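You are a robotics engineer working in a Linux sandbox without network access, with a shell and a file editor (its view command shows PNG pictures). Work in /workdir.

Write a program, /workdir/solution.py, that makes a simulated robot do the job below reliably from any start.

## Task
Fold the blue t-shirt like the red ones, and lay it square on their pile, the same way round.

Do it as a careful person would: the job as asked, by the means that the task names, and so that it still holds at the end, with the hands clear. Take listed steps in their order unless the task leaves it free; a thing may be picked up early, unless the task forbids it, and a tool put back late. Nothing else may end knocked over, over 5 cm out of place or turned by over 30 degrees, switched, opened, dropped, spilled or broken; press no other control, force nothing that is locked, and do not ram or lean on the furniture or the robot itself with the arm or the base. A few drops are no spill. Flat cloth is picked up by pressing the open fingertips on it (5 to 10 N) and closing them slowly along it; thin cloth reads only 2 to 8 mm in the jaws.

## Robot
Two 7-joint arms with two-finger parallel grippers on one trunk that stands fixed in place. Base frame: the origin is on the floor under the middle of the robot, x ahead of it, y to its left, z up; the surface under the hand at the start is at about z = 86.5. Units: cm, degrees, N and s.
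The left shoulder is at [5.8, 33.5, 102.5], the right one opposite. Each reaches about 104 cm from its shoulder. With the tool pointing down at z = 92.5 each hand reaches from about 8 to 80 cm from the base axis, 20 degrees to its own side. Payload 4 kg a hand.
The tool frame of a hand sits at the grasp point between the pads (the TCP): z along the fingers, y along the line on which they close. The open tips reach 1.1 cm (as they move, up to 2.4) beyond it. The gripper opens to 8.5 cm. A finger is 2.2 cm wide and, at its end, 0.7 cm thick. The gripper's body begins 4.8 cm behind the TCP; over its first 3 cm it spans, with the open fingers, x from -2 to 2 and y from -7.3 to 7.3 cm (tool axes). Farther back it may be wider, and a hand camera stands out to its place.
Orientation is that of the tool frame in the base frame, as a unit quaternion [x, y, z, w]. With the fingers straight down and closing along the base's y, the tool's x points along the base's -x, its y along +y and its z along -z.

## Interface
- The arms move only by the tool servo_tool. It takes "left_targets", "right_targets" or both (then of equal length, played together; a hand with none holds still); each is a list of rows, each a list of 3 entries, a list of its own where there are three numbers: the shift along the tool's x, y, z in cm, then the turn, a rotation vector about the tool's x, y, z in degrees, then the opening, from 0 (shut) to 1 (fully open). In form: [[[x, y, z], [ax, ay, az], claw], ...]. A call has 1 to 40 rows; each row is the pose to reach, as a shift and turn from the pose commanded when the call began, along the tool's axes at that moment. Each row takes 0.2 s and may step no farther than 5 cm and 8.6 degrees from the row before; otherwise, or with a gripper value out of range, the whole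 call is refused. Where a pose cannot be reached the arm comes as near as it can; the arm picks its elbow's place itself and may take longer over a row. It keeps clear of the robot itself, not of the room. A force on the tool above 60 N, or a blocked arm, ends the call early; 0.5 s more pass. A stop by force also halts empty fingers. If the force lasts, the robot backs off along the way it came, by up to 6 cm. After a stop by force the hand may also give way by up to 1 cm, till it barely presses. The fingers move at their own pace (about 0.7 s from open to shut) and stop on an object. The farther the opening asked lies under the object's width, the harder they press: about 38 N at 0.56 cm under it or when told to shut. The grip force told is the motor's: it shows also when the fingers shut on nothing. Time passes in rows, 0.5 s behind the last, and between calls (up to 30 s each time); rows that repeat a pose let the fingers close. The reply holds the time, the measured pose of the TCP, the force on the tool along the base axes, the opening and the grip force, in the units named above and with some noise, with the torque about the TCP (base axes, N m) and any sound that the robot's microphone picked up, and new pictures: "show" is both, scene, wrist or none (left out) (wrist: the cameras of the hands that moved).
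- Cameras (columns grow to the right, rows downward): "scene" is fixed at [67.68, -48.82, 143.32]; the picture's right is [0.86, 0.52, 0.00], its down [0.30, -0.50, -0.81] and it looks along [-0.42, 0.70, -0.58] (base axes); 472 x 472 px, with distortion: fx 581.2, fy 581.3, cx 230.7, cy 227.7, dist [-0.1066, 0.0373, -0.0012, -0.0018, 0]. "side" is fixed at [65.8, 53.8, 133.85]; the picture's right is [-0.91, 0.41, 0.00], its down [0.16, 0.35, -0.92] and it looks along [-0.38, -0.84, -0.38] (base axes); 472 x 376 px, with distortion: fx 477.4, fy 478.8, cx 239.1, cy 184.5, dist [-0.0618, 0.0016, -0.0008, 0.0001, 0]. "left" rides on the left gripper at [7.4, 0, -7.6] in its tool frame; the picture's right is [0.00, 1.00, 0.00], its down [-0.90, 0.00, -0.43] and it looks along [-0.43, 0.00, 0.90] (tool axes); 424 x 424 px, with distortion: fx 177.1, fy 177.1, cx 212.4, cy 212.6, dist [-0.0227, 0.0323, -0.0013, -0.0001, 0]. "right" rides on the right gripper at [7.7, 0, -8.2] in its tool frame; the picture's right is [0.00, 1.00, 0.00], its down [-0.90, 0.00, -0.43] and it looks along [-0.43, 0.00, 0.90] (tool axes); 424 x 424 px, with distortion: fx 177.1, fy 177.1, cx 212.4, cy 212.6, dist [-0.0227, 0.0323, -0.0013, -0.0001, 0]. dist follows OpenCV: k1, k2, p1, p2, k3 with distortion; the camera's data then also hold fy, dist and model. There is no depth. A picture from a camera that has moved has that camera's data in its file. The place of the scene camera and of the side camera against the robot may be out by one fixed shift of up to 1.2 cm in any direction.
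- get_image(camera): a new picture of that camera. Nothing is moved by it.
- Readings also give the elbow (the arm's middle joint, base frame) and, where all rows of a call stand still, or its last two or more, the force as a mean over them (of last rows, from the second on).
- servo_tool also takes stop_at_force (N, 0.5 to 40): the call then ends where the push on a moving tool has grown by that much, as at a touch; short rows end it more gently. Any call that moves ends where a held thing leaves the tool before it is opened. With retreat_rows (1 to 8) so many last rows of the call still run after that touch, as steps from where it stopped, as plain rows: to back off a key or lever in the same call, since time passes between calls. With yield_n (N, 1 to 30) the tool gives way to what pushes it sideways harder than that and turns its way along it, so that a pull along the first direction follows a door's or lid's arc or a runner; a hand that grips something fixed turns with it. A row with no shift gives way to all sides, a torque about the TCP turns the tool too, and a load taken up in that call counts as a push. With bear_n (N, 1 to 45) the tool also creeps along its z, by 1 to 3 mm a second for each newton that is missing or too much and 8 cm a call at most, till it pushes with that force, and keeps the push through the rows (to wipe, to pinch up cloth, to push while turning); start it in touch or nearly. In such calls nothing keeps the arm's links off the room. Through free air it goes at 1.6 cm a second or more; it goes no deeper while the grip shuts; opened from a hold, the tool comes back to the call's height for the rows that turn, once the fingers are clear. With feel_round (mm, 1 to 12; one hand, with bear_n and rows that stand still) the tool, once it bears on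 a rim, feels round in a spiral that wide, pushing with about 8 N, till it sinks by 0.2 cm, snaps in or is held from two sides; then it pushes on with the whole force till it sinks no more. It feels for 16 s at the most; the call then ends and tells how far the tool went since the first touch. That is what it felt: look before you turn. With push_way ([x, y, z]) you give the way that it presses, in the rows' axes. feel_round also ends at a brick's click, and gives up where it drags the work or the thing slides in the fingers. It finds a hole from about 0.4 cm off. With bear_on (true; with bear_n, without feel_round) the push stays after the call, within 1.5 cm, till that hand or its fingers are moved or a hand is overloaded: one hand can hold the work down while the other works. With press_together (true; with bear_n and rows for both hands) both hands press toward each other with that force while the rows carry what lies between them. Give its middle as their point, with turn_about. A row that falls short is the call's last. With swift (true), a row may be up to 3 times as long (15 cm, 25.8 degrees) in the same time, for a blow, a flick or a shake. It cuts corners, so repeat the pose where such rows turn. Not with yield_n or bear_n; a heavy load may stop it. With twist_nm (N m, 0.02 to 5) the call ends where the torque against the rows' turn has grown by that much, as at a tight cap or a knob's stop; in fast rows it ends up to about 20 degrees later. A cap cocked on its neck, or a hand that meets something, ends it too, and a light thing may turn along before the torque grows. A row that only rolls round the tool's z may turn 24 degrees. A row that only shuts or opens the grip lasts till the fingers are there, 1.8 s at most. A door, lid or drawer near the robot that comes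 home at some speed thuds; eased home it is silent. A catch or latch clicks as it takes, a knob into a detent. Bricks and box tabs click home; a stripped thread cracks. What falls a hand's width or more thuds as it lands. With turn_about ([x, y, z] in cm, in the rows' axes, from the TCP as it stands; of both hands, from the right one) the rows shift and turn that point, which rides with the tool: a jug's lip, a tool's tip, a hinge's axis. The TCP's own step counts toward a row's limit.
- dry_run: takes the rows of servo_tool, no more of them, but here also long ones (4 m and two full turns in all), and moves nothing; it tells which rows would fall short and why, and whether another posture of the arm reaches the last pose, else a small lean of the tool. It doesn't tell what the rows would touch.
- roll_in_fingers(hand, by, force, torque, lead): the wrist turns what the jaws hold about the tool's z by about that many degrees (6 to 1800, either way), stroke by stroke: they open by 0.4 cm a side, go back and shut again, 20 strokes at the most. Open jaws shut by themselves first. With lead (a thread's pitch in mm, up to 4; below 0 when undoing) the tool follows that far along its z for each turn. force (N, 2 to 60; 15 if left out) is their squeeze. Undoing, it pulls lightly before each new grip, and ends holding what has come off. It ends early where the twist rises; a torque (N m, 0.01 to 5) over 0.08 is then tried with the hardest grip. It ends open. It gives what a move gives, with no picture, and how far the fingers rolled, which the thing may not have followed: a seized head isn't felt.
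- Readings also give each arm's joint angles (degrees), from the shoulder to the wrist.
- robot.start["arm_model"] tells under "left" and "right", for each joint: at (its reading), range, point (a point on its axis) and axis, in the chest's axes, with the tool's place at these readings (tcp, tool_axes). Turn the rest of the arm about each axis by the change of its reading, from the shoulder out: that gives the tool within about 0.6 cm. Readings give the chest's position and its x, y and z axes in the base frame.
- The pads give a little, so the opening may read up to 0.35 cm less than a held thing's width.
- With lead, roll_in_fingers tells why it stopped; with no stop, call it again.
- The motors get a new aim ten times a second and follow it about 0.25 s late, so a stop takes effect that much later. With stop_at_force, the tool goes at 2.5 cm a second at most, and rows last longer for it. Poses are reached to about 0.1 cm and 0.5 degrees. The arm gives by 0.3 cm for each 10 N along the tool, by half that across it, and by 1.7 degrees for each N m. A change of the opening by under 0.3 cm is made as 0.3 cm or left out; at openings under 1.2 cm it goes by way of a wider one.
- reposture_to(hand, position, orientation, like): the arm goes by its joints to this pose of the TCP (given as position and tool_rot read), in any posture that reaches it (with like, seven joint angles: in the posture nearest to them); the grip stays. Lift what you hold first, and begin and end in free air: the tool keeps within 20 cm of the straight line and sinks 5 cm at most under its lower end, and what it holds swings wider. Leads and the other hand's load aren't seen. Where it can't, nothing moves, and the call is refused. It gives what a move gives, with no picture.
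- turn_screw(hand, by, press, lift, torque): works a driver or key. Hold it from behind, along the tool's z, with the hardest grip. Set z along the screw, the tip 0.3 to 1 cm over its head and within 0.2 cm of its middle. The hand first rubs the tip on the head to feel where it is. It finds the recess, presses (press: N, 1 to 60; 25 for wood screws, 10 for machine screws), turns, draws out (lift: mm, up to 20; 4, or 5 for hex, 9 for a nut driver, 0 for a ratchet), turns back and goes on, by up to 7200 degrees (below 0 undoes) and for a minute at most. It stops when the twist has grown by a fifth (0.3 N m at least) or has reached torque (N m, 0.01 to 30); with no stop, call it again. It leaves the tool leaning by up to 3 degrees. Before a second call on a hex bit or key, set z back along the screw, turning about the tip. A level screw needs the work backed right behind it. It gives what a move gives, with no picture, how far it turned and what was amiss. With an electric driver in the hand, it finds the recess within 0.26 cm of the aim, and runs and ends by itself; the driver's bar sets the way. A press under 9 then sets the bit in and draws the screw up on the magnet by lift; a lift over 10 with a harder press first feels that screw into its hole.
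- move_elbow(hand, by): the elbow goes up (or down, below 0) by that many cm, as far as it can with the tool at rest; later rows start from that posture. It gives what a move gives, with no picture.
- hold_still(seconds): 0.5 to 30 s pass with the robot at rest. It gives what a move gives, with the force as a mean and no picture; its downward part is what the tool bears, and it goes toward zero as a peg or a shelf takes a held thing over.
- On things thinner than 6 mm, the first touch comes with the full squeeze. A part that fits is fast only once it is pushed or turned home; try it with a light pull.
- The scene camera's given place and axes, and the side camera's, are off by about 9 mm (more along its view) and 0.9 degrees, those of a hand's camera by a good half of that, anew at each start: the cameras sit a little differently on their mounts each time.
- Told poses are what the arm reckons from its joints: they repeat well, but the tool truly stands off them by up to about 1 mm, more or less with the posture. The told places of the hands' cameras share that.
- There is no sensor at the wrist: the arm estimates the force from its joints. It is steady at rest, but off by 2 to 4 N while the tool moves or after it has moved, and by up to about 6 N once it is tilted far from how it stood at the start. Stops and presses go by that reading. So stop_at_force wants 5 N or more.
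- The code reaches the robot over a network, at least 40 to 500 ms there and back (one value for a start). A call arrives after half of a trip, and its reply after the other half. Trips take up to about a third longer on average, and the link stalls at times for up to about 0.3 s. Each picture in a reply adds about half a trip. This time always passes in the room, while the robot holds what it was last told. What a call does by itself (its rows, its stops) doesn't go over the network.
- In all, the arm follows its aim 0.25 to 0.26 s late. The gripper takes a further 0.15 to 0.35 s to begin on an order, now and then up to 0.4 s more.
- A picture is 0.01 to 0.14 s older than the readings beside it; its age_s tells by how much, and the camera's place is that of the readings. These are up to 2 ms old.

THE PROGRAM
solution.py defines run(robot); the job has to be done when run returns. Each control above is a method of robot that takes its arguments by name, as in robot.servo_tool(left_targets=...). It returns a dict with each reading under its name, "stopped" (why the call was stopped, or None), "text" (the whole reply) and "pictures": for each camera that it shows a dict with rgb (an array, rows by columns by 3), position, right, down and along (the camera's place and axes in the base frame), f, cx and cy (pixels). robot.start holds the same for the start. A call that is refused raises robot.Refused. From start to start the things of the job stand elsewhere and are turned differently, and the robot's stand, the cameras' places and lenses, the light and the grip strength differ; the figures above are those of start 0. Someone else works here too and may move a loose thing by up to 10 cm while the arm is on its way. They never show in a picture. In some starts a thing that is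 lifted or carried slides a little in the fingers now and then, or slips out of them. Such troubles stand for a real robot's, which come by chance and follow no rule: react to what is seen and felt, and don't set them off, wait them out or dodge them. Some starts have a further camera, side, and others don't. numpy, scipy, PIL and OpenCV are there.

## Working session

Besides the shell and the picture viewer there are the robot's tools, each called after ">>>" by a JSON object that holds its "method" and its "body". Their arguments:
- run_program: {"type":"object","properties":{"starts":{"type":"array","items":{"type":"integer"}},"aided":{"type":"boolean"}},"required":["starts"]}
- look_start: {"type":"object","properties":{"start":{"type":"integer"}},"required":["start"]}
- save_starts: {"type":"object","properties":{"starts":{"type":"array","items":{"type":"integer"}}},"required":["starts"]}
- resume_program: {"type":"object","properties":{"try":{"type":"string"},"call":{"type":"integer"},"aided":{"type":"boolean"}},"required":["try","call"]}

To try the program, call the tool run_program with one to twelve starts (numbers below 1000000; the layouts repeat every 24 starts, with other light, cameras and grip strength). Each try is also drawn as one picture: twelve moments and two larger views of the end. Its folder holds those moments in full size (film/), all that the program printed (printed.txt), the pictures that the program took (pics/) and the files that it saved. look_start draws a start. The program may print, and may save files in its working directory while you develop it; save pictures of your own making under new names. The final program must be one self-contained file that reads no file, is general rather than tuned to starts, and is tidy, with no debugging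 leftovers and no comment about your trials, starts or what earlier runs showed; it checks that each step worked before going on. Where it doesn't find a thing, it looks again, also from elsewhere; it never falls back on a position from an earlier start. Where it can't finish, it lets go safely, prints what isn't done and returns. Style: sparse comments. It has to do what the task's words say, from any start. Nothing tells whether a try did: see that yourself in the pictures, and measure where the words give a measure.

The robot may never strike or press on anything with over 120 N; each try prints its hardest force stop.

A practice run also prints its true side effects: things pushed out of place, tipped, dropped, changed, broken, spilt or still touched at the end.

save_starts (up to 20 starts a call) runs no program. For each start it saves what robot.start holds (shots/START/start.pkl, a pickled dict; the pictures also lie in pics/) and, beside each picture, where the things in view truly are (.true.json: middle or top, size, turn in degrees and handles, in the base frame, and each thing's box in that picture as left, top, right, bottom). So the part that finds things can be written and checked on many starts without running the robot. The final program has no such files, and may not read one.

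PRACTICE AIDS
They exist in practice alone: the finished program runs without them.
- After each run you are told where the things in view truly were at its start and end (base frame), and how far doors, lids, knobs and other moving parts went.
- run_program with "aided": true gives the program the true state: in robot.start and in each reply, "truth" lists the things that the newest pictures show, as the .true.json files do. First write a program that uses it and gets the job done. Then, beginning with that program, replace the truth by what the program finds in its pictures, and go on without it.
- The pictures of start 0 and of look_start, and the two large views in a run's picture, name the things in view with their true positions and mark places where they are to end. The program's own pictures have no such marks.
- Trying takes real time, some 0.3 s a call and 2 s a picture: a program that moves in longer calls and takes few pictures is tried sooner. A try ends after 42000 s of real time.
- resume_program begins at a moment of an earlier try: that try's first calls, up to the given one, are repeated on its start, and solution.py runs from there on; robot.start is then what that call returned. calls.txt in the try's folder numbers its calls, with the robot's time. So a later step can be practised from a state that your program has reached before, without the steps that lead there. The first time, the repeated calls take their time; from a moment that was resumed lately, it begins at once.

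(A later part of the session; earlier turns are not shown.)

```bash
cd /workdir; cat src/p4*.py; cat dev/tail.py
```

```text
# ---------------------------------------------------------------- the job

AHEAD, LEFT = vec(1, 0), vec(0, 1)
TIME_LIMIT = 900.0


class Job:
    def __init__(self, robot):
        self.rig, self.eyes = Rig(robot), Eyes()
        self.shots = []
        self.near = self.far = self.left_edge = self.middle = self.pile = self.pile_top = None

    def note(self, text):
        print(f"{self.rig.state['t']:6.1f} s  {text}")

    # ---- looking

    def photograph(self, tips, yaw=0.0, tilt=15.0, idle=None):
        rig, ways = self.rig, dict(idle or {})
        for h, tip in tips.items():
            ways[h] = [rig.cleared(h), rig.pose(h, tip, SIDE[h] * yaw, 1.0, tilt * AHEAD)]
        pictures = rig.move(ways, show="wrist")["pictures"]
        rig.raise_elbows()
        return [(h, pictures[h]) for h in tips]

    def look_over(self, centre, gap=14.0, height=37.0, yaw=0.0):
        return self.photograph({h: vec(centre[0] - 16, SIDE[h] * max(SIDE[h] * centre[1] + gap, -8), TABLE + height)
                                for h in HANDS}, yaw)

    def aside(self, busy, places):
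        """The way for the other hand, clear of the places where the busy one will go."""
        rig, h = self.rig, HANDS[busy == "left"]
        y = SIDE[h] * np.clip(max(SIDE[h] * p[1] for p in places) + 36, 28, 75)
        return {h: [rig.cleared(h), rig.pose(h, vec(32, min(y, self.left_edge + 15), TABLE + 30), 0.0, rig.claw[h])]}

    def on_table(self):
        return (GX > self.near - 6) & (GX < self.far + 6)

    def look(self, height=0.5):
        for shift in (0, -25, -50):
            self.shots = self.look_over(self.middle + shift * LEFT)
            cloth = Cloth(self.eyes.views(self.shots, TABLE + height), within=self.on_table())
            if cloth.found:
                return cloth
        raise GiveUp("the blue t-shirt is not to be seen on the table")

    def survey(self):
        rig = self.rig
        shots = [(h, rig.state["pictures"][h]) for h in HANDS]
        self.eyes.learn(dict(shots))
        for h in HANDS:
            rig.home(h)
        for centre, gap in ((vec(60, 2), 24), (vec(66, 12), 20), (vec(52, -12), 22)):
            shots += self.look_over(centre, gap, 40)
            self.eyes.learn(dict(shots[-2:]))
            views = self.eyes.views(shots, TABLE)
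            cloth = Cloth(views[2:])
            if cloth.found:
                self.near, self.far, _, self.left_edge = find_mat(views, cloth.centre)
                if np.isfinite(self.near + self.far + self.left_edge):
                    break
        else:
            raise GiveUp("the blue t-shirt or the mat under it is not to be seen")
        rig.wall = self.far + 6.5
        self.middle = vec((self.near + self.far) / 2, np.clip(0, self.left_edge - 43, self.left_edge - 27))
        for height, yaw in ((27, 70), (21, -60)):
            self.eyes.learn(dict(self.look_over(self.middle + 15 * AHEAD, 22, height, yaw)))
        self.find_pile(shots)

    def look_down_on(self, point):
        """Two pictures by the right hand, from over the near and the far end of a folded shirt."""
        return [shot for dx, tilt in ((-9, 18), (-1, -5)) for shot in self.photograph(
            {"right": at(point + dx * AHEAD, TABLE + 24)}, tilt=tilt, idle=self.aside("right", [point]))]

    def height_of(self, shots, cloth):
        """The level at which two pictures of a garment's top agree best."""
        core = morph(cloth.mask, cv2.MORPH_ERODE, 2.0)
        levels, scores = TABLE + np.arange(1, 12.1, 0.5), []
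        for z in levels:
            a, b = self.eyes.views(shots, z)
            both = core & a.seen & b.seen
            scores.append(np.corrcoef(a.light[both], b.light[both])[0, 1] if area(both) > 40 else 0.0)
        k = np.clip(np.argmax(scores), 1, len(levels) - 2)
        low, best, high = scores[k - 1:k + 2]
        return levels[k] + 0.25 * np.clip((low - high) / (low - 2 * best + high - 1e-9), -2, 2)

    def find_pile(self, shots=()):
        within = (GX > self.near - 1) & (GX < self.far) & (GY < self.left_edge - 3)
        guess = self.pile.centre if self.pile else None
        for shift in (-25, -45, None):
            if guess is None:
                red = Cloth(self.eyes.views(shots, TABLE + 3), "red", within)
                guess = red.centre if red.found else None
            for _ in range(0 if guess is None else 3):
                shots = self.look_down_on(guess)
                red = Cloth(self.eyes.views(shots, TABLE + 4), "red", within)
                if not red.found:
                    break
                if norm(red.centre - guess) < 3.5:
                    self.pile_top = self.height_of(shots, red)
                    red = Cloth(self.eyes.views(shots, self.pile_top - 0.5), "red", within)
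                    self.pile = Box(red)
                    if red.stripes.any() and (points(red.stripes).mean(0) - red.centre) @ self.pile.up > 0:
                        raise GiveUp("the pile's collars point at the robot, and it can't lay a shirt that way")
                    return
                guess = red.centre
            if shift:
                shots, guess = self.look_over(self.middle + shift * LEFT), None
        raise GiveUp("the pile of red t-shirts is not to be seen")

    # ---- handling cloth

    def surface(self, p, layers=0.0):
        return at(p, (self.pile_top + 0.3 if self.pile.covers(p, 1.5) else TABLE) + layers)

    def pinch_one(self, point, closing, path):
        """Pinches with the hand that reaches the point and the path after it more easily."""
        rig = self.rig

        def effort(h):
            cost, yaw, _ = rig.grip(h, point, closing)
            return cost + np.mean([(norm(rig.lean_for(h, p, yaw)) / 40) ** 2 for p in path])
        h = min(HANDS, key=effort)
        rig.pinch({h: (point, closing)}, self.aside(h, [point, *path]))
        return h

    def drag_out(self, point, inward):
        """Hangs the shirt from one point and lays it out leftward, so that it lies long."""
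        rig, x = self.rig, self.middle[0]
        start = max(self.middle[1] - 28, self.pile.centre[1] + self.pile.size[1] / 2 + 12)
        path = [at(point, TABLE + 22), vec(x - 3, (point[1] + start) / 2, TABLE + 49), vec(x - 3, start, TABLE + 49),
                vec(x, start + 11, TABLE + 42), vec(x, start + 46, TABLE + 6), vec(x, start + 51, TABLE + 1)]
        h = self.pinch_one(self.surface(point), heading(inward), path[2::3])
        rig.carry({h: path}, turn=(90 - rig.yaw[h]) % 180 - 90)
        rig.release({h: 3 * LEFT})

    def stretch_out(self, grips, span, drop, end, way):
        """Hangs the shirt taut between two (point, outward) grips and lays it down moving the given way along x."""
        rig = self.rig
        grips = dict(zip(HANDS, sorted(grips, key=lambda g: -g[0][1])))
        skew = wrap(heading(grips["left"][0] - grips["right"][0]) - 90)
        if abs(skew) > 55:
            raise Mishap("the two corners lie one behind the other")
        rig.pinch({h: (self.surface(p), heading(out)) for h, (p, out) in grips.items()})
        start = end - way * (drop + 5)
        line = ((np.clip(start, self.near + 8, self.far - 12), drop + 4), (start, drop + 4),
                (start + 9 * way, drop - 3), (end - 4 * way, 4), (end, 0.8))
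        paths = {h: [rig.tip(h) + 10 * UP] + [vec(x, self.middle[1] + SIDE[h] * span / 2, TABLE + z) for x, z in line]
                 for h in HANDS}
        rig.carry(paths, turn=-skew)
        rig.release({h: vec(2.5 * way, 2.5 * SIDE[h]) for h in HANDS})

    def fold_over(self, starts, ends, layers, lift):
        """Turns a flap over on a low path whose long ramp down keeps it from rolling up."""
        rig, paths, leans = self.rig, {}, {}
        for h in starts:
            a, b = starts[h], ends[h]
            peak, first = max(0.27 * norm(b - a), lift + 1.5), yaw_and_lean(rig.axes(h))[1]
            profile = ((0.06, 0.4 * peak), (0.18, 0.8 * peak), (0.33, peak), (0.5, peak),
                       (0.75, 0.4 * lift + 0.6 * peak), (0.92, 0.85 * lift + 0.15 * peak), (1, lift))
            paths[h] = [at(a + u * (b - a), TABLE + layers + z) for u, z in profile]
            leans[h] = [(1 - u) * first + u * 30 * unit(a - b) for u, _ in profile]
        rig.carry(paths, leans=leans, step=3.0)
        rig.release({h: 2.5 * unit(ends[h] - starts[h]) for h in starts}, claw=0.35)

    def let_go(self):
        """Sets down whatever is held, over the mat, and frees the hands."""
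        rig = self.rig
        for _ in range(2):
            try:
                held = [h for h in HANDS if rig.holds(h)]
                if held and max(rig.tip(h)[2] for h in held) > TABLE + 8:
                    centre = np.mean([rig.tip(h) for h in held], 0)
                    shift = at(self.middle - centre[:2], 0)
                    rig.carry({h: [at(rig.tip(h) + shift, max(rig.tip(h)[2], TABLE + 12)),
                                   at(rig.tip(h) + shift + 6 * vec(1, 0, 0), TABLE + 8)] for h in held})
            except Mishap:
                pass
            try:
                rig.move({h: [(rig.tip(h), rig.axes(h), BITE)] * 4 + [(*rig.cleared(h)[:2], BITE)] for h in HANDS})
                return
            except Mishap:
                continue

    # ---- spreading

    def spread(self):
        """Works the shirt until it lies open and face down, its collar toward the robot; returns its pose."""
        dragged, retries, shunned = False, 0, []
        while self.rig.state["t"] < TIME_LIMIT:
            cloth = self.look()
            flat = Flat(cloth)
            pose, corner = flat.pose, None
            hem_open = flat.hem_error < 100 and flat.top_error < 360
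            facing = pose.up[0] if flat.face_up else -pose.up[0]
            self.note(f"area {area(cloth.mask):.0f}, hem error {flat.hem_error:.0f}, top error {flat.top_error:.0f}, "
                      f"face {'up' if flat.face_up else 'down'}, collar at {heading(pose.up):.0f} degrees")
            after_drag, dragged = dragged, False
            try:
                if hem_open and facing > 0.6:
                    smooth = flat.hem_error < 40 + 10 * retries and flat.top_error < 75 + 30 * retries
                    if not flat.face_up and smooth and facing > 0.96 and self.near + 36 < pose.origin[0] < self.far + 1:
                        return pose, cloth
                    retries += not flat.face_up
                    self.note("laying it out by the hem")
                    self.stretch_out([self.hem_grip(cloth, pose, s) for s in (1, -1)], 27.5, 40, self.near + 41, 1)
                    continue
                if hem_open:
                    side = -np.sign(pose.left[1])
                    corner = cloth.corner(pose.world(sided(CUFF, side)), side * pose.left, 8)
                elif after_drag and np.ptp(cloth.edge[:, 1]) > 38:
                    self.note("stretching it between its ends")
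                    lead = cloth.farthest(LEFT)
                    along = unit(lead - cloth.edge[np.linalg.norm(cloth.edge - lead, axis=1).argmax()])
                    tail = cloth.farthest(-along)
                    a, b = lead + 2.0 * cloth.inward(lead), tail + 1.4 * cloth.inward(tail, 3.0)
                    self.stretch_out([(a, along), (b, tail - b)], min(norm(a - b) + 2, 47.5), 24, max(self.near + 6, 33), -1)
                    continue
                elif area(cloth.mask) > 880 and (doubled := Doubled(cloth)).error < 115:
                    self.note("laying it out by the sleeves")
                    tips = [cloth.corner(tip, out, 6) for tip, out in doubled.cuffs]
                    grips = [(tip + 2.0 * cloth.inward(tip), -cloth.inward(tip)) for tip in tips]
                    self.stretch_out(grips, 41.5, 32, self.near + 35.5, 1)
                    continue
            except Mishap as why:
                self.note(str(why))
                self.let_go()
                if "behind" not in str(why):
                    dragged = after_drag
                    continue
            self.note("hanging it from a corner")
            corner = cloth.free_corner(shunned) if corner is None else corner
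            inward = unit(cloth.inward(corner) + unit(cloth.centre - corner))
            try:
                self.drag_out(corner + 3.0 * inward, inward)
                dragged, retries, shunned = True, 0, []
            except Mishap as why:
                self.note(str(why))
                self.let_go()
                shunned.append(corner)
        raise GiveUp("the blue t-shirt would not lie open")

    @staticmethod
    def hem_grip(cloth, pose, side):
        out = unit(side * pose.left - pose.up)
        return cloth.corner(pose.world(sided(HEM, side)), out) - 2.0 * out, out

    # ---- folding

    def fold_in(self, pose, point, line, layers=0.0, lift=1.5):
        """Folds the cloth at a point of the pattern over the lengthwise line at that distance from the middle."""
        a = pose.world(point)
        b = pose.world(vec(point[0], 2 * np.sign(point[1]) * line - point[1]))
        h = self.pinch_one(self.surface(a, layers), heading(pose.left), [at(b, TABLE + 2)])
        self.fold_over({h: a}, {h: b}, layers, lift)

    def fold_sides(self, pose, cloth):
        half = self.pile.size[1] / 2 + 0.3
        for attempt in range(7):
            local = pose.local(cloth.edge)
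            low = (local[:, 0] < 8) & (np.abs(local[:, 1]) > half + 3.0)
            wide = np.abs(local[:, 1]) > half + (1.2 if attempt < 5 else 1.8)
            self.note(f"reaches out to {local[:, 1].min():.1f} and {local[:, 1].max():.1f} cm")
            if not wide.any():
                return cloth
            try:
                for side in (-1, 1):
                    mine = side * local[:, 1] > 0
                    if low.any():
                        if (low & mine).any():
                            corner = pose.local(cloth.farthest(side * pose.left - pose.up, low & mine))
                            self.fold_in(pose, corner + vec(1.5, -1.3 * side), half + 0.1)
                    elif (wide & mine).any():
                        tip = pose.local(cloth.farthest(side * pose.left + 0.15 * pose.up, wide & mine))
                        reach = abs(tip[1]) - half
                        point = tip + pose.local(pose.origin + 1.7 * cloth.inward(pose.world(tip)))
                        self.fold_in(pose, point, half + 0.4 if reach > 5 else half - 1.0, 0.0, 2.0)
            except Mishap as why:
                self.note(str(why))
                self.let_go()
            cloth = self.look(1.0)
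            if Box(cloth).size.max() < 37:
                break
        raise Mishap("the sides would not fold in")

    def fold_hem(self, pose, cloth):
        local = pose.local(cloth.points)
        hem, top = np.quantile(local[np.abs(local[:, 1]) < 7, 0], 0.01) - 0.4, local[:, 0].max()
        edges = np.quantile(local[local[:, 0] < hem + 6, 1], [0.02, 0.98])
        reach = max((edges[1] - edges[0]) / 2 - 1.8, 7.3)
        grip, fold = hem + 1.6, top - self.pile.length
        starts = {h: pose.world(vec(grip, edges.mean() - SIDE[h] * reach)) for h in HANDS}
        ends = {h: pose.world(vec(2 * fold - grip - 1.4, -SIDE[h] * reach)) for h in HANDS}
        self.rig.pinch({h: (self.surface(starts[h], 0.15), heading(pose.left)) for h in HANDS})
        self.fold_over(starts, ends, 0.15, 3.0)

    # ---- stacking

    def stack(self, parcel):
        """Hangs the parcel from its fold and lays it over backward, collar first, which turns its front up."""
        rig, pile = self.rig, self.pile
        length, reach = parcel.size[0], max(parcel.size[1] / 2 - 2.0, 7.0)
        starts = {h: parcel.place(length / 2 - 1.2, SIDE[h] * reach) for h in HANDS}
        near = -length / 2 + 1.2
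        line = ((near + length - 1, length + 2.5), (near + length - 4, length - 1.5), (near + length / 2, length / 2),
                (near + 3, 4.0), (near, 2.0))
        lays = {h: [at(pile.place(x, SIDE[h] * reach), self.pile_top + z) for x, z in line] for h in HANDS}
        leans = {h: rig.lean_for(h, lays[h][-1], -90.0) for h in HANDS}
        rig.pinch({h: (self.surface(starts[h], 0.4), heading(parcel.up)) for h in HANDS}, leans=leans, claw=0.55)
        first = {h: yaw_and_lean(rig.axes(h))[1] for h in HANDS}
        top = lays["left"][0][2]
        lifts = {h: [at(starts[h] - 2 * parcel.up, TABLE + 7), at(starts[h] - 9 * parcel.up, TABLE + 17),
                     at(starts[h] - 13 * parcel.up, top)] for h in HANDS}
        between = {h: [lifts[h][-1] + u * (lays[h][0] - lifts[h][-1]) for u in (0.35, 0.7, 1, 1, 1, 1)] for h in HANDS}
        rig.carry({h: lifts[h] + between[h] for h in HANDS}, wrap(heading(pile.up) - heading(parcel.up)),
                  {h: [first[h]] * 9 for h in HANDS}, step=3.5)
        rig.carry({h: lays[h][1:] for h in HANDS},
                  leans={h: [first[h] + t * pile.up for t in (0, 10, 20, 25)] for h in HANDS}, step=2.5)
        rig.release({h: -2.0 * pile.up for h in HANDS})

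    def inspect(self):
        shots = self.look_down_on(self.pile.centre)
        cloth = Cloth(self.eyes.views(shots, self.pile_top + 1.5), within=self.on_table())
        if not cloth.found:
            raise Mishap("the blue t-shirt is not on the pile")
        top = self.height_of(shots, cloth)
        box = Box(cloth)
        self.note(f"on the pile: size {box.size.round(1)} for {self.pile.size.round(1)}, off by "
                  f"{(box.centre - self.pile.centre).round(1)}, turned {heading(box.up) - heading(self.pile.up):.0f}, "
                  f"overhang {box.overhang:.1f}, fill {box.fill:.2f}, top {top:.1f}")

    def do(self):
        self.survey()
        self.note(f"mat {self.near:.1f} to {self.far:.1f}, left {self.left_edge:.1f}; pile {self.pile.centre.round(1)} "
                  f"size {self.pile.size.round(1)} top {self.pile_top:.1f} at {heading(self.pile.up):.1f}")
        while self.rig.state["t"] < TIME_LIMIT:
            try:
                pose, cloth = self.spread()
                cloth = self.fold_sides(pose, cloth)
                self.fold_hem(pose, cloth)
                self.find_pile()
                parcel = Box(self.look(2.0))
                self.note(f"parcel {parcel.size.round(1)} at {heading(parcel.up):.0f}, overhang {parcel.overhang:.1f}")
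                self.stack(parcel)
                self.inspect()
                return
            except Mishap as why:
                self.note(str(why))
                self.let_go()
        raise GiveUp("time ran out")


def run(robot):
    job = Job(robot)
    try:
        job.do()
    except (GiveUp, Mishap, robot.Refused) as why:
        job.let_go()
        print(f"Not done: the blue t-shirt is not folded on the pile; {why}.")


# ---- development only: record every call
import pickle as _pickle, time as _time
TIME_LIMIT = 330.0
_run = run


class _Recorder:
    def __init__(self, robot):
        self._robot, self.Refused, self.start, self._t0 = robot, robot.Refused, robot.start, _time.time()
        self._n = 0
        self._save("start", {}, robot.start)

    def _save(self, name, args, r):
        with open("rec.pkl", "ab") as f:
            _pickle.dump((name, args, dict(r)), f)
        with open("log.txt", "a") as f:
            print(self._n, name, "t", r.get("t"), "real %.0f" % (_time.time() - self._t0), r.get("stopped") or "", *[
                f"| {h[0]} {r[h + '_position']} F{r[h + '_wrist_force']} o{r[h + '_opening']} q{[round(a) for a in r[h + '_joint angles']]}"
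                for h in HANDS if h + "_position" in r], "SHORT " + r["text"][-200:].replace("\n", " ") if "short" in r.get("text", "") else "", file=f)
        self._n += 1

    def __getattr__(self, name):
        def call(**args):
            r = getattr(self._robot, name)(**args)
            self._save(name, args, r)
            return r
        return call


def run(robot):
    _run(robot if robot.__class__.__name__ in ("Fake", "Replay") else _Recorder(robot))
```

```bash
cd /workdir; cat dev/see.py dev/fin.py dev/rec.py; cat runs/011_start27/printed.txt; ls runs/011_start27 runs/011_start27/film
```

```text
"""python3 dev/see.py out.png run[:first[:last]] ...  top views of every look; env C columns, S scale, H half size"""
import os,sys;sys.path[:0]=['/workdir','/workdir/dev']
from solution import *
import rec
def rgb_of(views):
    return np.dstack([merged([type('V',(),dict(seen=v.seen,slant=v.slant,c=v.rgb[...,k])) for v in views],'c') for k in (2,1,0)])
def eyes(run):
    f=f'/workdir/runs/{run}/fix.npy';E=Eyes()
    if os.path.exists(f): E.fix=np.load(f)
    else:
        for l in rec.looks(run)[:4]: E.learn(dict(l[2]))
        np.save(f,E.fix)
    return E
def blue(truth):
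    b=[t for t in truth or [] if 'blue' in t['name']]
    return np.array(b[0]['own_corners']+[b[0]['neck']]) if b else None
def crop(views,c,hx,hy,S,K=None,text='',marks=()):
    im=(255*(np.clip(rgb_of(views),0,255)/255)**0.75).astype(np.uint8)
    im=np.pad(im,((200,200),(200,200),(0,0)));i,j=((c-[10,-100])/CELL).round().astype(int)+200;a,b=int(hx/CELL),int(hy/CELL)
    im=cv2.resize(im[i-a:i+a,j-b:j+b][::-1,::-1].copy(),None,fx=S,fy=S,interpolation=cv2.INTER_CUBIC)
    px=lambda p:(int((c[1]+hy-p[1])/CELL*S),int((c[0]+hx-p[0])/CELL*S))
    if K is not None:
        for k,col in zip(K,((0,0,255),(0,255,255),(0,255,0),(255,0,255),(255,255,255))): cv2.circle(im,px(k),2,col,-1)
    for p in marks: cv2.drawMarker(im,px(p),(0,128,255),cv2.MARKER_CROSS,7)
    cv2.putText(im,text,(2,11),0,0.4,(0,0,0),1)
    return im
def sheet(ims,C):
    while len(ims)%C: ims.append(ims[0]*0)
    return [np.hstack(ims[i:i+C]) for i in range(0,len(ims),C)]
if __name__=='__main__':
    C=int(os.environ.get('C',7));S=float(os.environ.get('S',1));H=float(os.environ.get('H',28));rows=[]
    for arg in sys.argv[2:]:
        run,*r=arg.split(':');t0=float(r[0]) if r else 40;t1=float(r[1]) if len(r)>1 else 1e9
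        E=eyes(run);R=rec.read(run);ims=[]
        for i,t,p,truth in rec.looks(run):
            if not t0<=t<=t1 or (len(p)==1 and not os.environ.get('ONE')): continue
            c=np.mean([q['position'][:2] for _,q in p],0)+[9 if len(p)==2 else 0,0];K=blue(truth)
            marks=[]
            for n,a,rr in R[i+1:]:
                if rr.get('pictures'): break
                for h in HANDS:
                    tg=a.get(h+'_targets')
                    if tg and len(tg)==12 and tg[0][2]>0 and tg[-1][2]==0: marks.append(np.array(rr[h+'_position'])+TIP*Rotation.from_quat(rr[h+'_tool_rot']).as_matrix()[:,2])
            if K is not None and H<28: c=(K[:,:2].max(0)+K[:,:2].min(0))/2
            ims.append(crop(E.views(p,float(os.environ.get('Z',87.2))),c,H,H*1.1,S,K,f'{run[9:]} #{i} t{t:.0f}',marks))
        rows+=sheet(ims,C) if not os.environ.get('FLOW') else ims
    cv2.imwrite(sys.argv[1],np.vstack(sheet(rows,C) if os.environ.get('FLOW') else rows))
"""python3 dev/fin.py out.png run ...: strip, parcel, pile before and after, from above"""
import sys;sys.path[:0]=['/workdir/dev']
from see import *
ims=[]
for run in sys.argv[2:]:
    E=eyes(run);L=rec.looks(run)
    down=[l for l in L if l[2][-1][0]=='right' and abs(l[2][-1][1]['along'][0]+0.5)<0.06]
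    last=down[-1];k=[l[0] for l in L].index(last[0]);red=[t for l in L for t in l[3] or [] if 'red t' in t['name'] and t['centre'][2]>89]
    c=np.array(red[-1]['centre'][:2]) if red else last[2][-1][1]['position'][:2]-[7.4,0]
    sh=[L[k-1][2][-1],last[2][-1]];K=blue(last[3])
    im=crop(E.views(sh,92.2),c,16,16,3.4,K,run[4:]);n=im.shape[0]
    cv2.rectangle(im,(int(n/2-9.45*13.6),int(n/2-11.45*13.6)),(int(n/2+9.45*13.6),int(n/2+11.45*13.6)),(0,0,255),1)
    if K is not None: print(run,(K-np.r_[c,90.7]).round(1).tolist())
    ims.append(im)
cv2.imwrite(sys.argv[1],np.vstack(sheet(ims,min(4,len(ims)))))
import pickle,sys,numpy as np
sys.path[:0]=['/workdir','/workdir/dev']
def read(run):
    out=[]
    with open(f'/workdir/runs/{run}/rec.pkl','rb') as f:
        while True:
            try: out.append(pickle.load(f))
            except EOFError: return out
class End(BaseException): pass
class Replay:
    """gives back the recorded replies, whatever is asked"""
    class Refused(Exception): pass
    def __init__(s,run,upto=10**9): s.rec=read(run)[:upto+1]; s.start=s.rec[0][2]; s.i=0
    def __getattr__(s,name):
        def call(**a):
            s.i+=1
            if s.i>=len(s.rec) or s.rec[s.i][0]!=name: raise End(f'{s.i} {name}')
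            return s.rec[s.i][2]
        return call
def looks(run):
    """(call number, time, [(hand, picture)], truth) of every call with hand pictures"""
    out=[]
    for i,(n,a,r) in enumerate(read(run)):
        p=[(h,r['pictures'][h]) for h in('left','right') if h in (r.get('pictures') or {})]
        if p: out.append((i,r['t'],p,r.get('truth')))
    return out
  31.4 s  mat 29.9 to 76.0, left 28.1; pile [ 45.2 -53.8] size [21.2 18.1] top 90.0 at 0.0
  35.9 s  area 263, hem error 434, top error 690, face down, collar at 45 degrees
  35.9 s  hanging it from a corner
  58.0 s  area 556, hem error 282, top error 525, face down, collar at 124 degrees
  58.0 s  stretching it between its ends
  77.3 s  area 1048, hem error 46, top error 360, face down, collar at 175 degrees
  77.3 s  laying it out by the hem
  99.4 s  area 1356, hem error 22, top error 43, face down, collar at -178 degrees
  99.4 s  reaches out to -19.4 and 18.7 cm
 130.3 s  reaches out to -19.6 and 18.2 cm
 159.5 s  reaches out to -9.9 and 9.8 cm
 189.3 s  parcel [19.6 18.5] at 2, overhang 0.8
 220.9 s  on the pile: size [21.5 19.7] for [21.3 18.1], off by [-1.1  0. ], turned 0, overhang 1.1, fill 0.93, top 94.3
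runs/011_start27:
calls.txt
film
film.png
fix.npy
log.txt
pics
printed.txt
rec.pkl
solution.py

runs/011_start27/film:
00_0s.png
01_16s.png
02_36s.png
03_50s.png
04_66s.png
05_92s.png
06_107s.png
07_130s.png
08_147s.png
09_167s.png
10_205s.png
11_221s.png
```

```bash
cd /workdir; cat dev/kin.py dev/fk2.py; cat dev/e6.py | head -150
```

```text
import numpy as np, pickle
from scipy.spatial.transform import Rotation as Rot
class Arm:
    def __init__(s, m, chest):
        s.at=np.array(m['at']); s.rng=np.array(m['range']); s.pt=np.array(m['point'])+chest; s.ax=np.array(m['axis']); s.ax/=np.linalg.norm(s.ax,axis=1)[:,None]
        s.tcp=np.array(m['tcp'])+chest; s.R=np.array(m['tool_axes']).T
    def fk(s,q):
        R=np.eye(3); t=np.zeros(3); P=[];A=[]
        for i in range(7):
            p=R@s.pt[i]+t; a=R@s.ax[i]; P.append(p); A.append(a)
            Q=Rot.from_rotvec(a*np.radians(q[i]-s.at[i])).as_matrix()
            R=Q@R; t=Q@(t-p)+p
        return R@s.tcp+t, R@s.R, np.array(P), np.array(A)
    def ik(s,q,p,R,it=30):
        q=np.array(q,float)
        for _ in range(it):
            t,Q,P,A=s.fk(q)
            e=np.r_[p-t,20*Rot.from_matrix(R@Q.T).as_rotvec()]
            if np.linalg.norm(e)<0.02 and _>2: break
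            J=np.vstack([np.cross(A,t-P).T,20*A.T])
            for k in range(3):
                d=np.degrees(J.T@np.linalg.solve(J@J.T+0.5*np.eye(6),e))
                bad=((q+d<s.rng[:,0]+2)&(d<0))|((q+d>s.rng[:,1]-2)&(d>0))
                if not bad.any(): break
                J[:,bad]=0
            if _<2:
                g=np.zeros(7); g[:3]=np.cross(A[:3],P[3]-P[:3])[:,2]; g[2]-=0.05*q[2]
                d+=0.4*(g-np.linalg.pinv(J)@(J@g))
            d*=min(1,10/(np.abs(d).max()+1e-9)); q=np.clip(q+d,s.rng[:,0]+2,s.rng[:,1]-2)
        return q,np.linalg.norm(e)
class Refused(Exception): pass
class Fake:
    """kinematics only stand-in, to catch slips in the code before a slow try"""
    Refused=Refused
    def __init__(s,n,verbose=True):
        import json,glob
        s.start=pickle.load(open(f'/workdir/shots/{n}/start.pkl','rb'))
        T={}
        for f in glob.glob(f'/workdir/shots/{n}/pics/*.true.json'):
            for t in json.load(open(f))['things']: T[(t['name'],tuple(t['centre']))]=t
        s.start['truth']=list(T.values())
        s.s=dict(s.start); s.v=verbose
        s.arm={h:Arm(s.start['arm_model'][h],np.array(s.start['chest position'])) for h in('left','right')}
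        s.q={h:s.arm[h].at.copy() for h in s.arm}; s.n=0
    def out(s):
        for h in s.arm:
            p,R,P,A=s.arm[h].fk(s.q[h]); s.s[h+'_position']=p.round(2).tolist(); s.s[h+'_tool_rot']=Rot.from_matrix(R).as_quat().tolist(); s.s[h+'_joint angles']=s.q[h].round(1).tolist(); s.s[h+'_elbow']=P[3].round(1).tolist()
        return dict(s.s)
    def gap(s):
        pts=[]
        for h in s.arm:
            p,R,P,A=s.arm[h].fk(s.q[h]); ch=[P[1],P[3],P[5],p-6*R[:,2]]
            pts.append(np.vstack([np.linspace(a,b,10) for a,b in zip(ch,ch[1:])]))
        return np.linalg.norm(pts[0][:,None]-pts[1][None],axis=2).min()
    def servo_tool(s,show=None,swift=False,**kw):
        s.n+=1; k=3 if swift else 1; worst={}; g=99
        st={h:s.arm[h].fk(s.q[h])[:2] for h in s.arm}; n=0
        hs=[h for h in s.arm if kw.get(h+'_targets')]
        n=len(kw[hs[0]+'_targets']); assert 1<=n<=40 and all(len(kw[h+'_targets'])==n for h in hs)
        for i in range(n):
            for h in hs:
                rows=kw[h+'_targets']; r=rows[i]; pr=rows[i-1] if i else [[0,0,0],[0,0,0],0]
                d=np.linalg.norm(np.subtract(r[0],pr[0])); rv=(Rot.from_rotvec(pr[1],degrees=True).inv()*Rot.from_rotvec(r[1],degrees=True)).as_rotvec(degrees=True)
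                a=np.linalg.norm(rv)
                if d>5*k or a>(24 if (np.linalg.norm(rv[:2])<0.05 and d<0.01) else 8.6*k) or not 0<=r[2]<=1: raise Refused(f'row {i} {d} {a}')
                p0,R0=st[h]
                s.q[h],e=s.arm[h].ik(s.q[h],p0+R0@r[0],R0@Rot.from_rotvec(r[1],degrees=True).as_matrix())
                worst[h]=max(worst.get(h,0),e)
                s.s[h+'_opening']=max(0.4,8.5*r[2])
            g=min(g,s.gap())
        s.s['t']=round(s.s['t']+0.2*n+0.9,1)
        o=s.out()
        if s.v: print('   [%d] t%.1f n%d gap %.0f'%(s.n,s.s['t'],n,g),*[f"{h[0]} err {worst[h]:.1f} q{s.q[h].round().astype(int).tolist()} elb{np.round(s.s[h+'_elbow']).astype(int).tolist()}" for h in hs])
        return o
    def get_image(s,camera): return s.out()
    def dry_run(s,**kw): return s.out()
    def hold_still(s,seconds): s.s['t']+=seconds; return s.out()
    def reposture_to(s,hand,position,orientation,like=None):
        s.q[hand],e=s.arm[hand].ik(like if like is not None else s.q[hand],np.array(position),Rot.from_quat(orientation).as_matrix(),200)
        if s.v: print('   reposture',hand,round(e,2),s.q[hand].round())
        s.s['t']+=4
        return s.out()
"""kinematic walk through every motion of the job with made-up cloth places"""
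import sys,os; sys.path[:0]=['/workdir','/workdir/dev']
import numpy as np, kin, solution as S
from solution import *
class F(kin.Fake):
    def servo_tool(s,**kw):
        s.v=False; s.worst={}; 
        r=super().servo_tool(**kw); return r
    def move_elbow(s,hand,by): return s.out()
F.__name__='Fake'
import io,contextlib,re
for n in sys.argv[1:]:
    f=kin.Fake(int(n)); f.move_elbow=lambda hand,by: f.out()
    T=f.start['truth']; blue=[t for t in T if 'blue' in t['name']][0]
    sh=[(h,f.start['pictures'][h]) for h in HANDS]
    J=Job(f); R=J.rig
    lay={0:(35,28),9:(35,23),2:(40,28),22:(40,68),10:(30,78),11:(35,73),23:(25,48)}[int(n)]
    J.near,J.left_edge=lay; J.far=J.near+45.8; R.wall=J.far+6.5
    J.middle=vec(J.near+22.9,np.clip(0,J.left_edge-43,J.left_edge-27)); mx,my=J.middle
    def box(c,size):
        b=Box.__new__(Box); b.centre=c; b.size=size; b.length=22.5; b.up=vec(1,0); b.left=vec(0,1); return b
    J.pile=box(vec(J.near+14.5,J.left_edge-82),vec(22.9,18.9)); J.pile_top=90.7
    pose=Pose(vec(J.near+42,my),vec(-1,0))
    class C: points=np.array([pose.world(vec(a,b)) for a in np.arange(0,43.3,.5) for b in np.arange(-9.3,9.4,.5)])
    steps=[('home',lambda:[R.home(h) for h in HANDS]),('wide',lambda:J.look_over(vec(54,0),26,40)),
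     ('cal',lambda:[J.look_over(J.middle+15*AHEAD,22,a,b) for a,b in((27,70),(21,-60))]),('pile',lambda:J.look_down_on(J.pile.centre)),('look',lambda:J.look_over(J.middle)),
     ('drag',lambda:J.drag_out(vec(*blue['own_corners'][3][:2]),vec(0,1))),('look',lambda:J.look_over(J.middle)),
     ('stretch',lambda:J.stretch_out([(vec(mx,max(my-28,J.left_edge-60.5)+51),LEFT),(vec(mx+3,max(my-28,J.left_edge-60.5)+6),LEFT)],47,24,max(J.near+6,33),-1)),('look',lambda:J.look_over(J.middle)),
     ('SS',lambda:J.stretch_out([(vec(max(J.near+6,33),my+22),LEFT),(vec(max(J.near+6,33)+27,my-11),toward(-30))],41.5,32,J.near+35.5,1)),('look',lambda:J.look_over(J.middle)),
     ('HH',lambda:J.stretch_out([(vec(J.near+4,my+14.5),toward(135)),(vec(J.near+4,my-14.5),toward(45))],27.5,40,J.near+41,1)),('look',lambda:J.look_over(J.middle)),
     ('hems',lambda:[J.fold_in(pose,vec(1.5,14.5*s),9.5) for s in(-1,1)]),('look',lambda:J.look_over(J.middle)),
     ('sleeves',lambda:[J.fold_in(pose,vec(32,21*s),9.9) for s in(-1,1)]),('look',lambda:J.look_over(J.middle)),
     ('hem',lambda:J.fold_hem(pose,C)),('pile',lambda:J.look_down_on(J.pile.centre)),('look',lambda:J.look_over(J.middle)),
     ('stack',lambda:J.stack(box(vec(J.near+10.5,my),vec(22.9,18.9)))),('pile',lambda:J.look_down_on(J.pile.centre))]
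    print('==',n,lay)
    for name,fn in steps:
        o=io.StringIO()
        with contextlib.redirect_stdout(o):
            try: fn()
            except Mishap as e: print('MISHAP',e)
        t=o.getvalue(); errs=[float(x) for x in re.findall(r'err ([\d.]+)',t)] or [0]; gap=[int(x) for x in re.findall(r'gap (\d+)',t)] or [99]
        if os.environ.get('V')==name: print(t)
        print(f"{name}:{max(errs):.1f}/{min(gap)}{' '+t[t.index('MISHAP'):].strip() if 'MISHAP' in t else ''}",end='  ',flush=True)
    print(' t',f.s['t'])

def P3(xy, z):
    return V(xy[0], xy[1], z)


def nrm(v):
    return v / np.linalg.norm(v)


def carry(b, seq, yaws):
    ways = {}
    for h in seq:
        ways[h] = [(p, aim(h, p, y), 0) for p, y in zip(seq[h], yaws[h])]
        ways[h] += [(None, None, 0.45), (seq[h][-1] + [0, 0, 5], None, 0.45)]
    return ways


def two(b, A, B, ca, cb, L, hang, mx, my, d, end, shake=False, test=False):
    """A goes to the left hand"""
    ys = b.grab({"left": (A, ca), "right": (B, cb)})
    turn = wrap(90 - heading(A - B))
    seq, yaws = {}, {}
    x0 = end - hang - 5
    for k, t in (("left", 1), ("right", -1)):
        seq[k] = [b.pos(k) + [0, 0, 10]] + [V(mx + d * x, my + t * L / 2, z) for x, z in ((np.clip(x0, -8, 8), 93 + hang), (x0, 93 + hang), (x0 + 9, 86 + hang), (end - 4, 93), (end, 89.8))]
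        seq[k][1][0] = np.clip(seq[k][1][0], 44, 48)
        yaws[k] = [ys[k]] + [ys[k] + turn] * 5
    ways = carry(b, seq, yaws)
    b.path({h: w[:2] for h, w in ways.items()})
    b.say("hang")
    if test:
        for e in (0.5, 1.0, 1.5, 0):
            b.path({h: [(w[1][0] + [0, t * e, 0], w[1][1], 0)] * 3 for (h, w), t in zip(ways.items(), (1, -1))})
            b.say("stretch %.1f" % e)
    if shake:
        b.send({h: [(w[1][0] + [x, 0, 0], aim(h, w[1][0] + [x, 0, 0], yaws[h][1]), 0) for x in (4, 8, 0, -8, 0, 8, 0, -8, -4, 0, 0, 0, 0)] for h, w in ways.items()}, swift=True)
        b.say("shaken")
    b.path({h: w[2:] for h, w in ways.items()})
    b.say("laid")
    b.view(mx, my)


def run(robot):
    b = Bot(robot)
    b.mode = "pos"
    fake = robot.__class__.__name__ == "Fake"
    c = V(*b.blue()["centre"])
    var, alt = {54.0: (1, 0), 59.3: (1, 1), 48.2: (2, 0), 42.4: (2, 1), 58.6: (3, 0), 56.5: (3, 1), 51.3: (4, 0), 46.3: (4, 1), 57.6: (5, 0), 52.6: (5, 1)}[c[0]]
    S = V(*b.blue()["own_corners"][3])
    m = find_mat([View(robot.start["pictures"][h], TOP) for h in HANDS])
    for h in HANDS:
        b.home(h, V(40, b.pos(h)[1], 120))
    mx, my = m[0] + 22.7, np.clip(0, m[3] - 40, m[3] - 29)
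    b.view(mx + 15, my, 22, 116, 70)
    b.view(mx + 15, my, 22, 110, -60)
    b.view(mx, my)
    d = nrm((c - S) * [1, 1, 0])
    h, o, s = ("left", "right", 1) if S[1] > 0 else ("right", "left", -1)
    p = V(35, -s * 35, 122)
    b.go(o, p, aim(o, p, 0))
    y = b.grab({h: (S + 1.0 * d, heading(d))})[h]
    g = b.pos(h)
    y1 = y + (0 - y + 90) % 180 - 90
    seq = [g + [0, 0, 22], V(mx - 3, (g[1] + my - s * 28) / 2, 138), V(mx - 3, my - s * 28, 138), V(mx, my - s * 17, 131), V(mx, my + s * 18, 95), V(mx, my + s * 23, 90)]
    b.path(carry(b, {h: seq}, {h: [y] + [y1] * 5}))
    b.say("laid")
    b.view(mx, my)

    def keys(alt):
        if fake:
            return [V(mx + x, my + y) for x, y in alt]
        return [V(*k[:2]) for k in b.blue()["own_corners"] + [b.blue()["neck"]]]

    def pair(A, B, ia, ib, L, *a, **k):
        (A, ia), (B, ib) = sorted([(A + ia, ia), (B + ib, ib)], key=lambda t: -t[0][1])
        two(b, A, B, heading(ia), heading(ib), L or np.linalg.norm(A - B) + 0.7, *a, **k)

    H0, H1, S2, S3, N = keys([(0, 0), (4, -s * 22), (0, 0), (0, s * 23), (0, 0)])
    u = nrm(H1 - S3)
    d2 = s if var == 3 else -s
    e2 = 2 if var in (2, 4) else 12
    pair(S3, H1, u, -1.8 * u, None, 24, mx, my, d2, e2, test=var == 1)
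    H0, H1, S2, S3, N = keys([(d2 * (e2 - 22), 0), (d2 * e2, -s * 22), (d2 * (e2 - 17), -s * 14), (d2 * e2, s * 23), (d2 * (e2 - 17), s * 8)])
    if var in (1, 5):
        d3 = s * (-1 if alt else 1)
        pair(S2, S3, nrm(N - S2), nrm(N - S3), 41.5, 32, mx, my, d3, 15, shake=var == 5)
        H0, H1, S2, S3, N = keys([(-d3 * 15, -15), (-d3 * 15, 15), (0, 0), (0, 0), (d3 * 15, 0)])
        up = nrm(N - (H0 + H1) / 2)
        u = nrm(H1 - H0)
        pair(H0, H1, 1.3 * (u + up), 1.3 * (up - u), 27, 40, mx, my, -d3, 20, shake=var == 5)
        return
    if var in (2, 4):
        u = nrm(H1 - S3)
        w = nrm(N - S2)
        A = S2 + w
        foot = S3 + u * ((A - S3) @ u)
        r = np.linalg.norm(A - foot)
        p = V(35, s * 35, 122)
        b.go(h, p, aim(h, p, 0))
        y = b.grab({o: (A, heading(w))})[o]
        n = nrm(foot - A)
        seq = [P3(foot - n * r * np.cos(a) + n * 3 * a / np.pi, 89.8 + 0.8 * r * np.sin(a)) for a in np.linspace(0.3, np.pi, 8)]
        b.path(carry(b, {o: seq}, {o: [y] * 8}))
        b.say("flipped")
        b.view(mx, my)
        H0, H1, S2, S3, N = keys([(-d2 * 20, 0), (0, -s * 22), (d2 * 19, -s * 14), (0, s * 23), (d2 * 19, s * 8)])
    u = nrm(H1 - H0)
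    if var in (3, 4):
        up = nrm(S3 - H0)
        pair(H0, H1, 1.3 * (u + up), 1.3 * (up - u), 27, 40, mx, my, -1 if alt else 1, 20, shake=True)
        d4 = -1 if alt else 1
        H0, H1, S2, S3, N = keys([(d4 * 20, -15), (d4 * 20, 15), (-d4 * 10, 22), (-d4 * 10, -22), (-d4 * 20, 0)])
    if var in (2, 3):
        dn = nrm((H0 + H1) / 2 - N)
        A, B = N + 0.55 * (S2 - N), N + 0.55 * (S3 - N)
        d5 = np.sign(-dn[0]) if var == 3 else (-1 if alt else 1)
        pair(A, B, 1.0 * dn, 1.0 * dn, 25, 38, mx, my, d5, 19, shake=bool(alt))
```

```bash
cd /workdir; C=6 S=1.2 python3 dev/see.py tmp/a.png 011_start27:33 011_start24:33 009_start2:0; python3 dev/fin.py tmp/b.png 011_start27 009_start2
```

```text
011_start27 [[4.9, 9.6, 0.5], [2.9, -8.5, 0.5], [0.1, -3.2, 0.6], [-0.7, 3.1, 1.0], [9.6, -0.7, 0.1]]Traceback (most recent call last):
  File "/workdir/dev/see.py", line 34, in <module>
    E=eyes(run);R=rec.read(run);ims=[]
  File "/workdir/dev/see.py", line 11, in eyes
    for l in rec.looks(run)[:4]: E.learn(dict(l[2]))
             ~~~~~~~~~^^^^^
  File "/workdir/dev/rec.py", line 23, in looks
    for i,(n,a,r) in enumerate(read(run)):
                               ~~~~^^^^^
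  File "/workdir/dev/rec.py", line 5, in read
    with open(f'/workdir/runs/{run}/rec.pkl','rb') as f:
         ~~~~^^^^^^^^^^^^^^^^^^^^^^^^^^^^^^^^^^^^^
FileNotFoundError: [Errno 2] No such file or directory: '/workdir/runs/009_start2/rec.pkl'
Traceback (most recent call last):
  File "/workdir/dev/fin.py", line 6, in <module>
    E=eyes(run);L=rec.looks(run)
  File "/workdir/dev/see.py", line 11, in eyes
    for l in rec.looks(run)[:4]: E.learn(dict(l[2]))
             ~~~~~~~~~^^^^^
  File "/workdir/dev/rec.py", line 23, in looks
    for i,(n,a,r) in enumerate(read(run)):
                               ~~~~^^^^^
  File "/workdir/dev/rec.py", line 5, in read
    with open(f'/workdir/runs/{run}/rec.pkl','rb') as f:
         ~~~~^^^^^^^^^^^^^^^^^^^^^^^^^^^^^^^^^^^^^
FileNotFoundError: [Errno 2] No such file or directory: '/workdir/runs/009_start2/rec.pkl'
```

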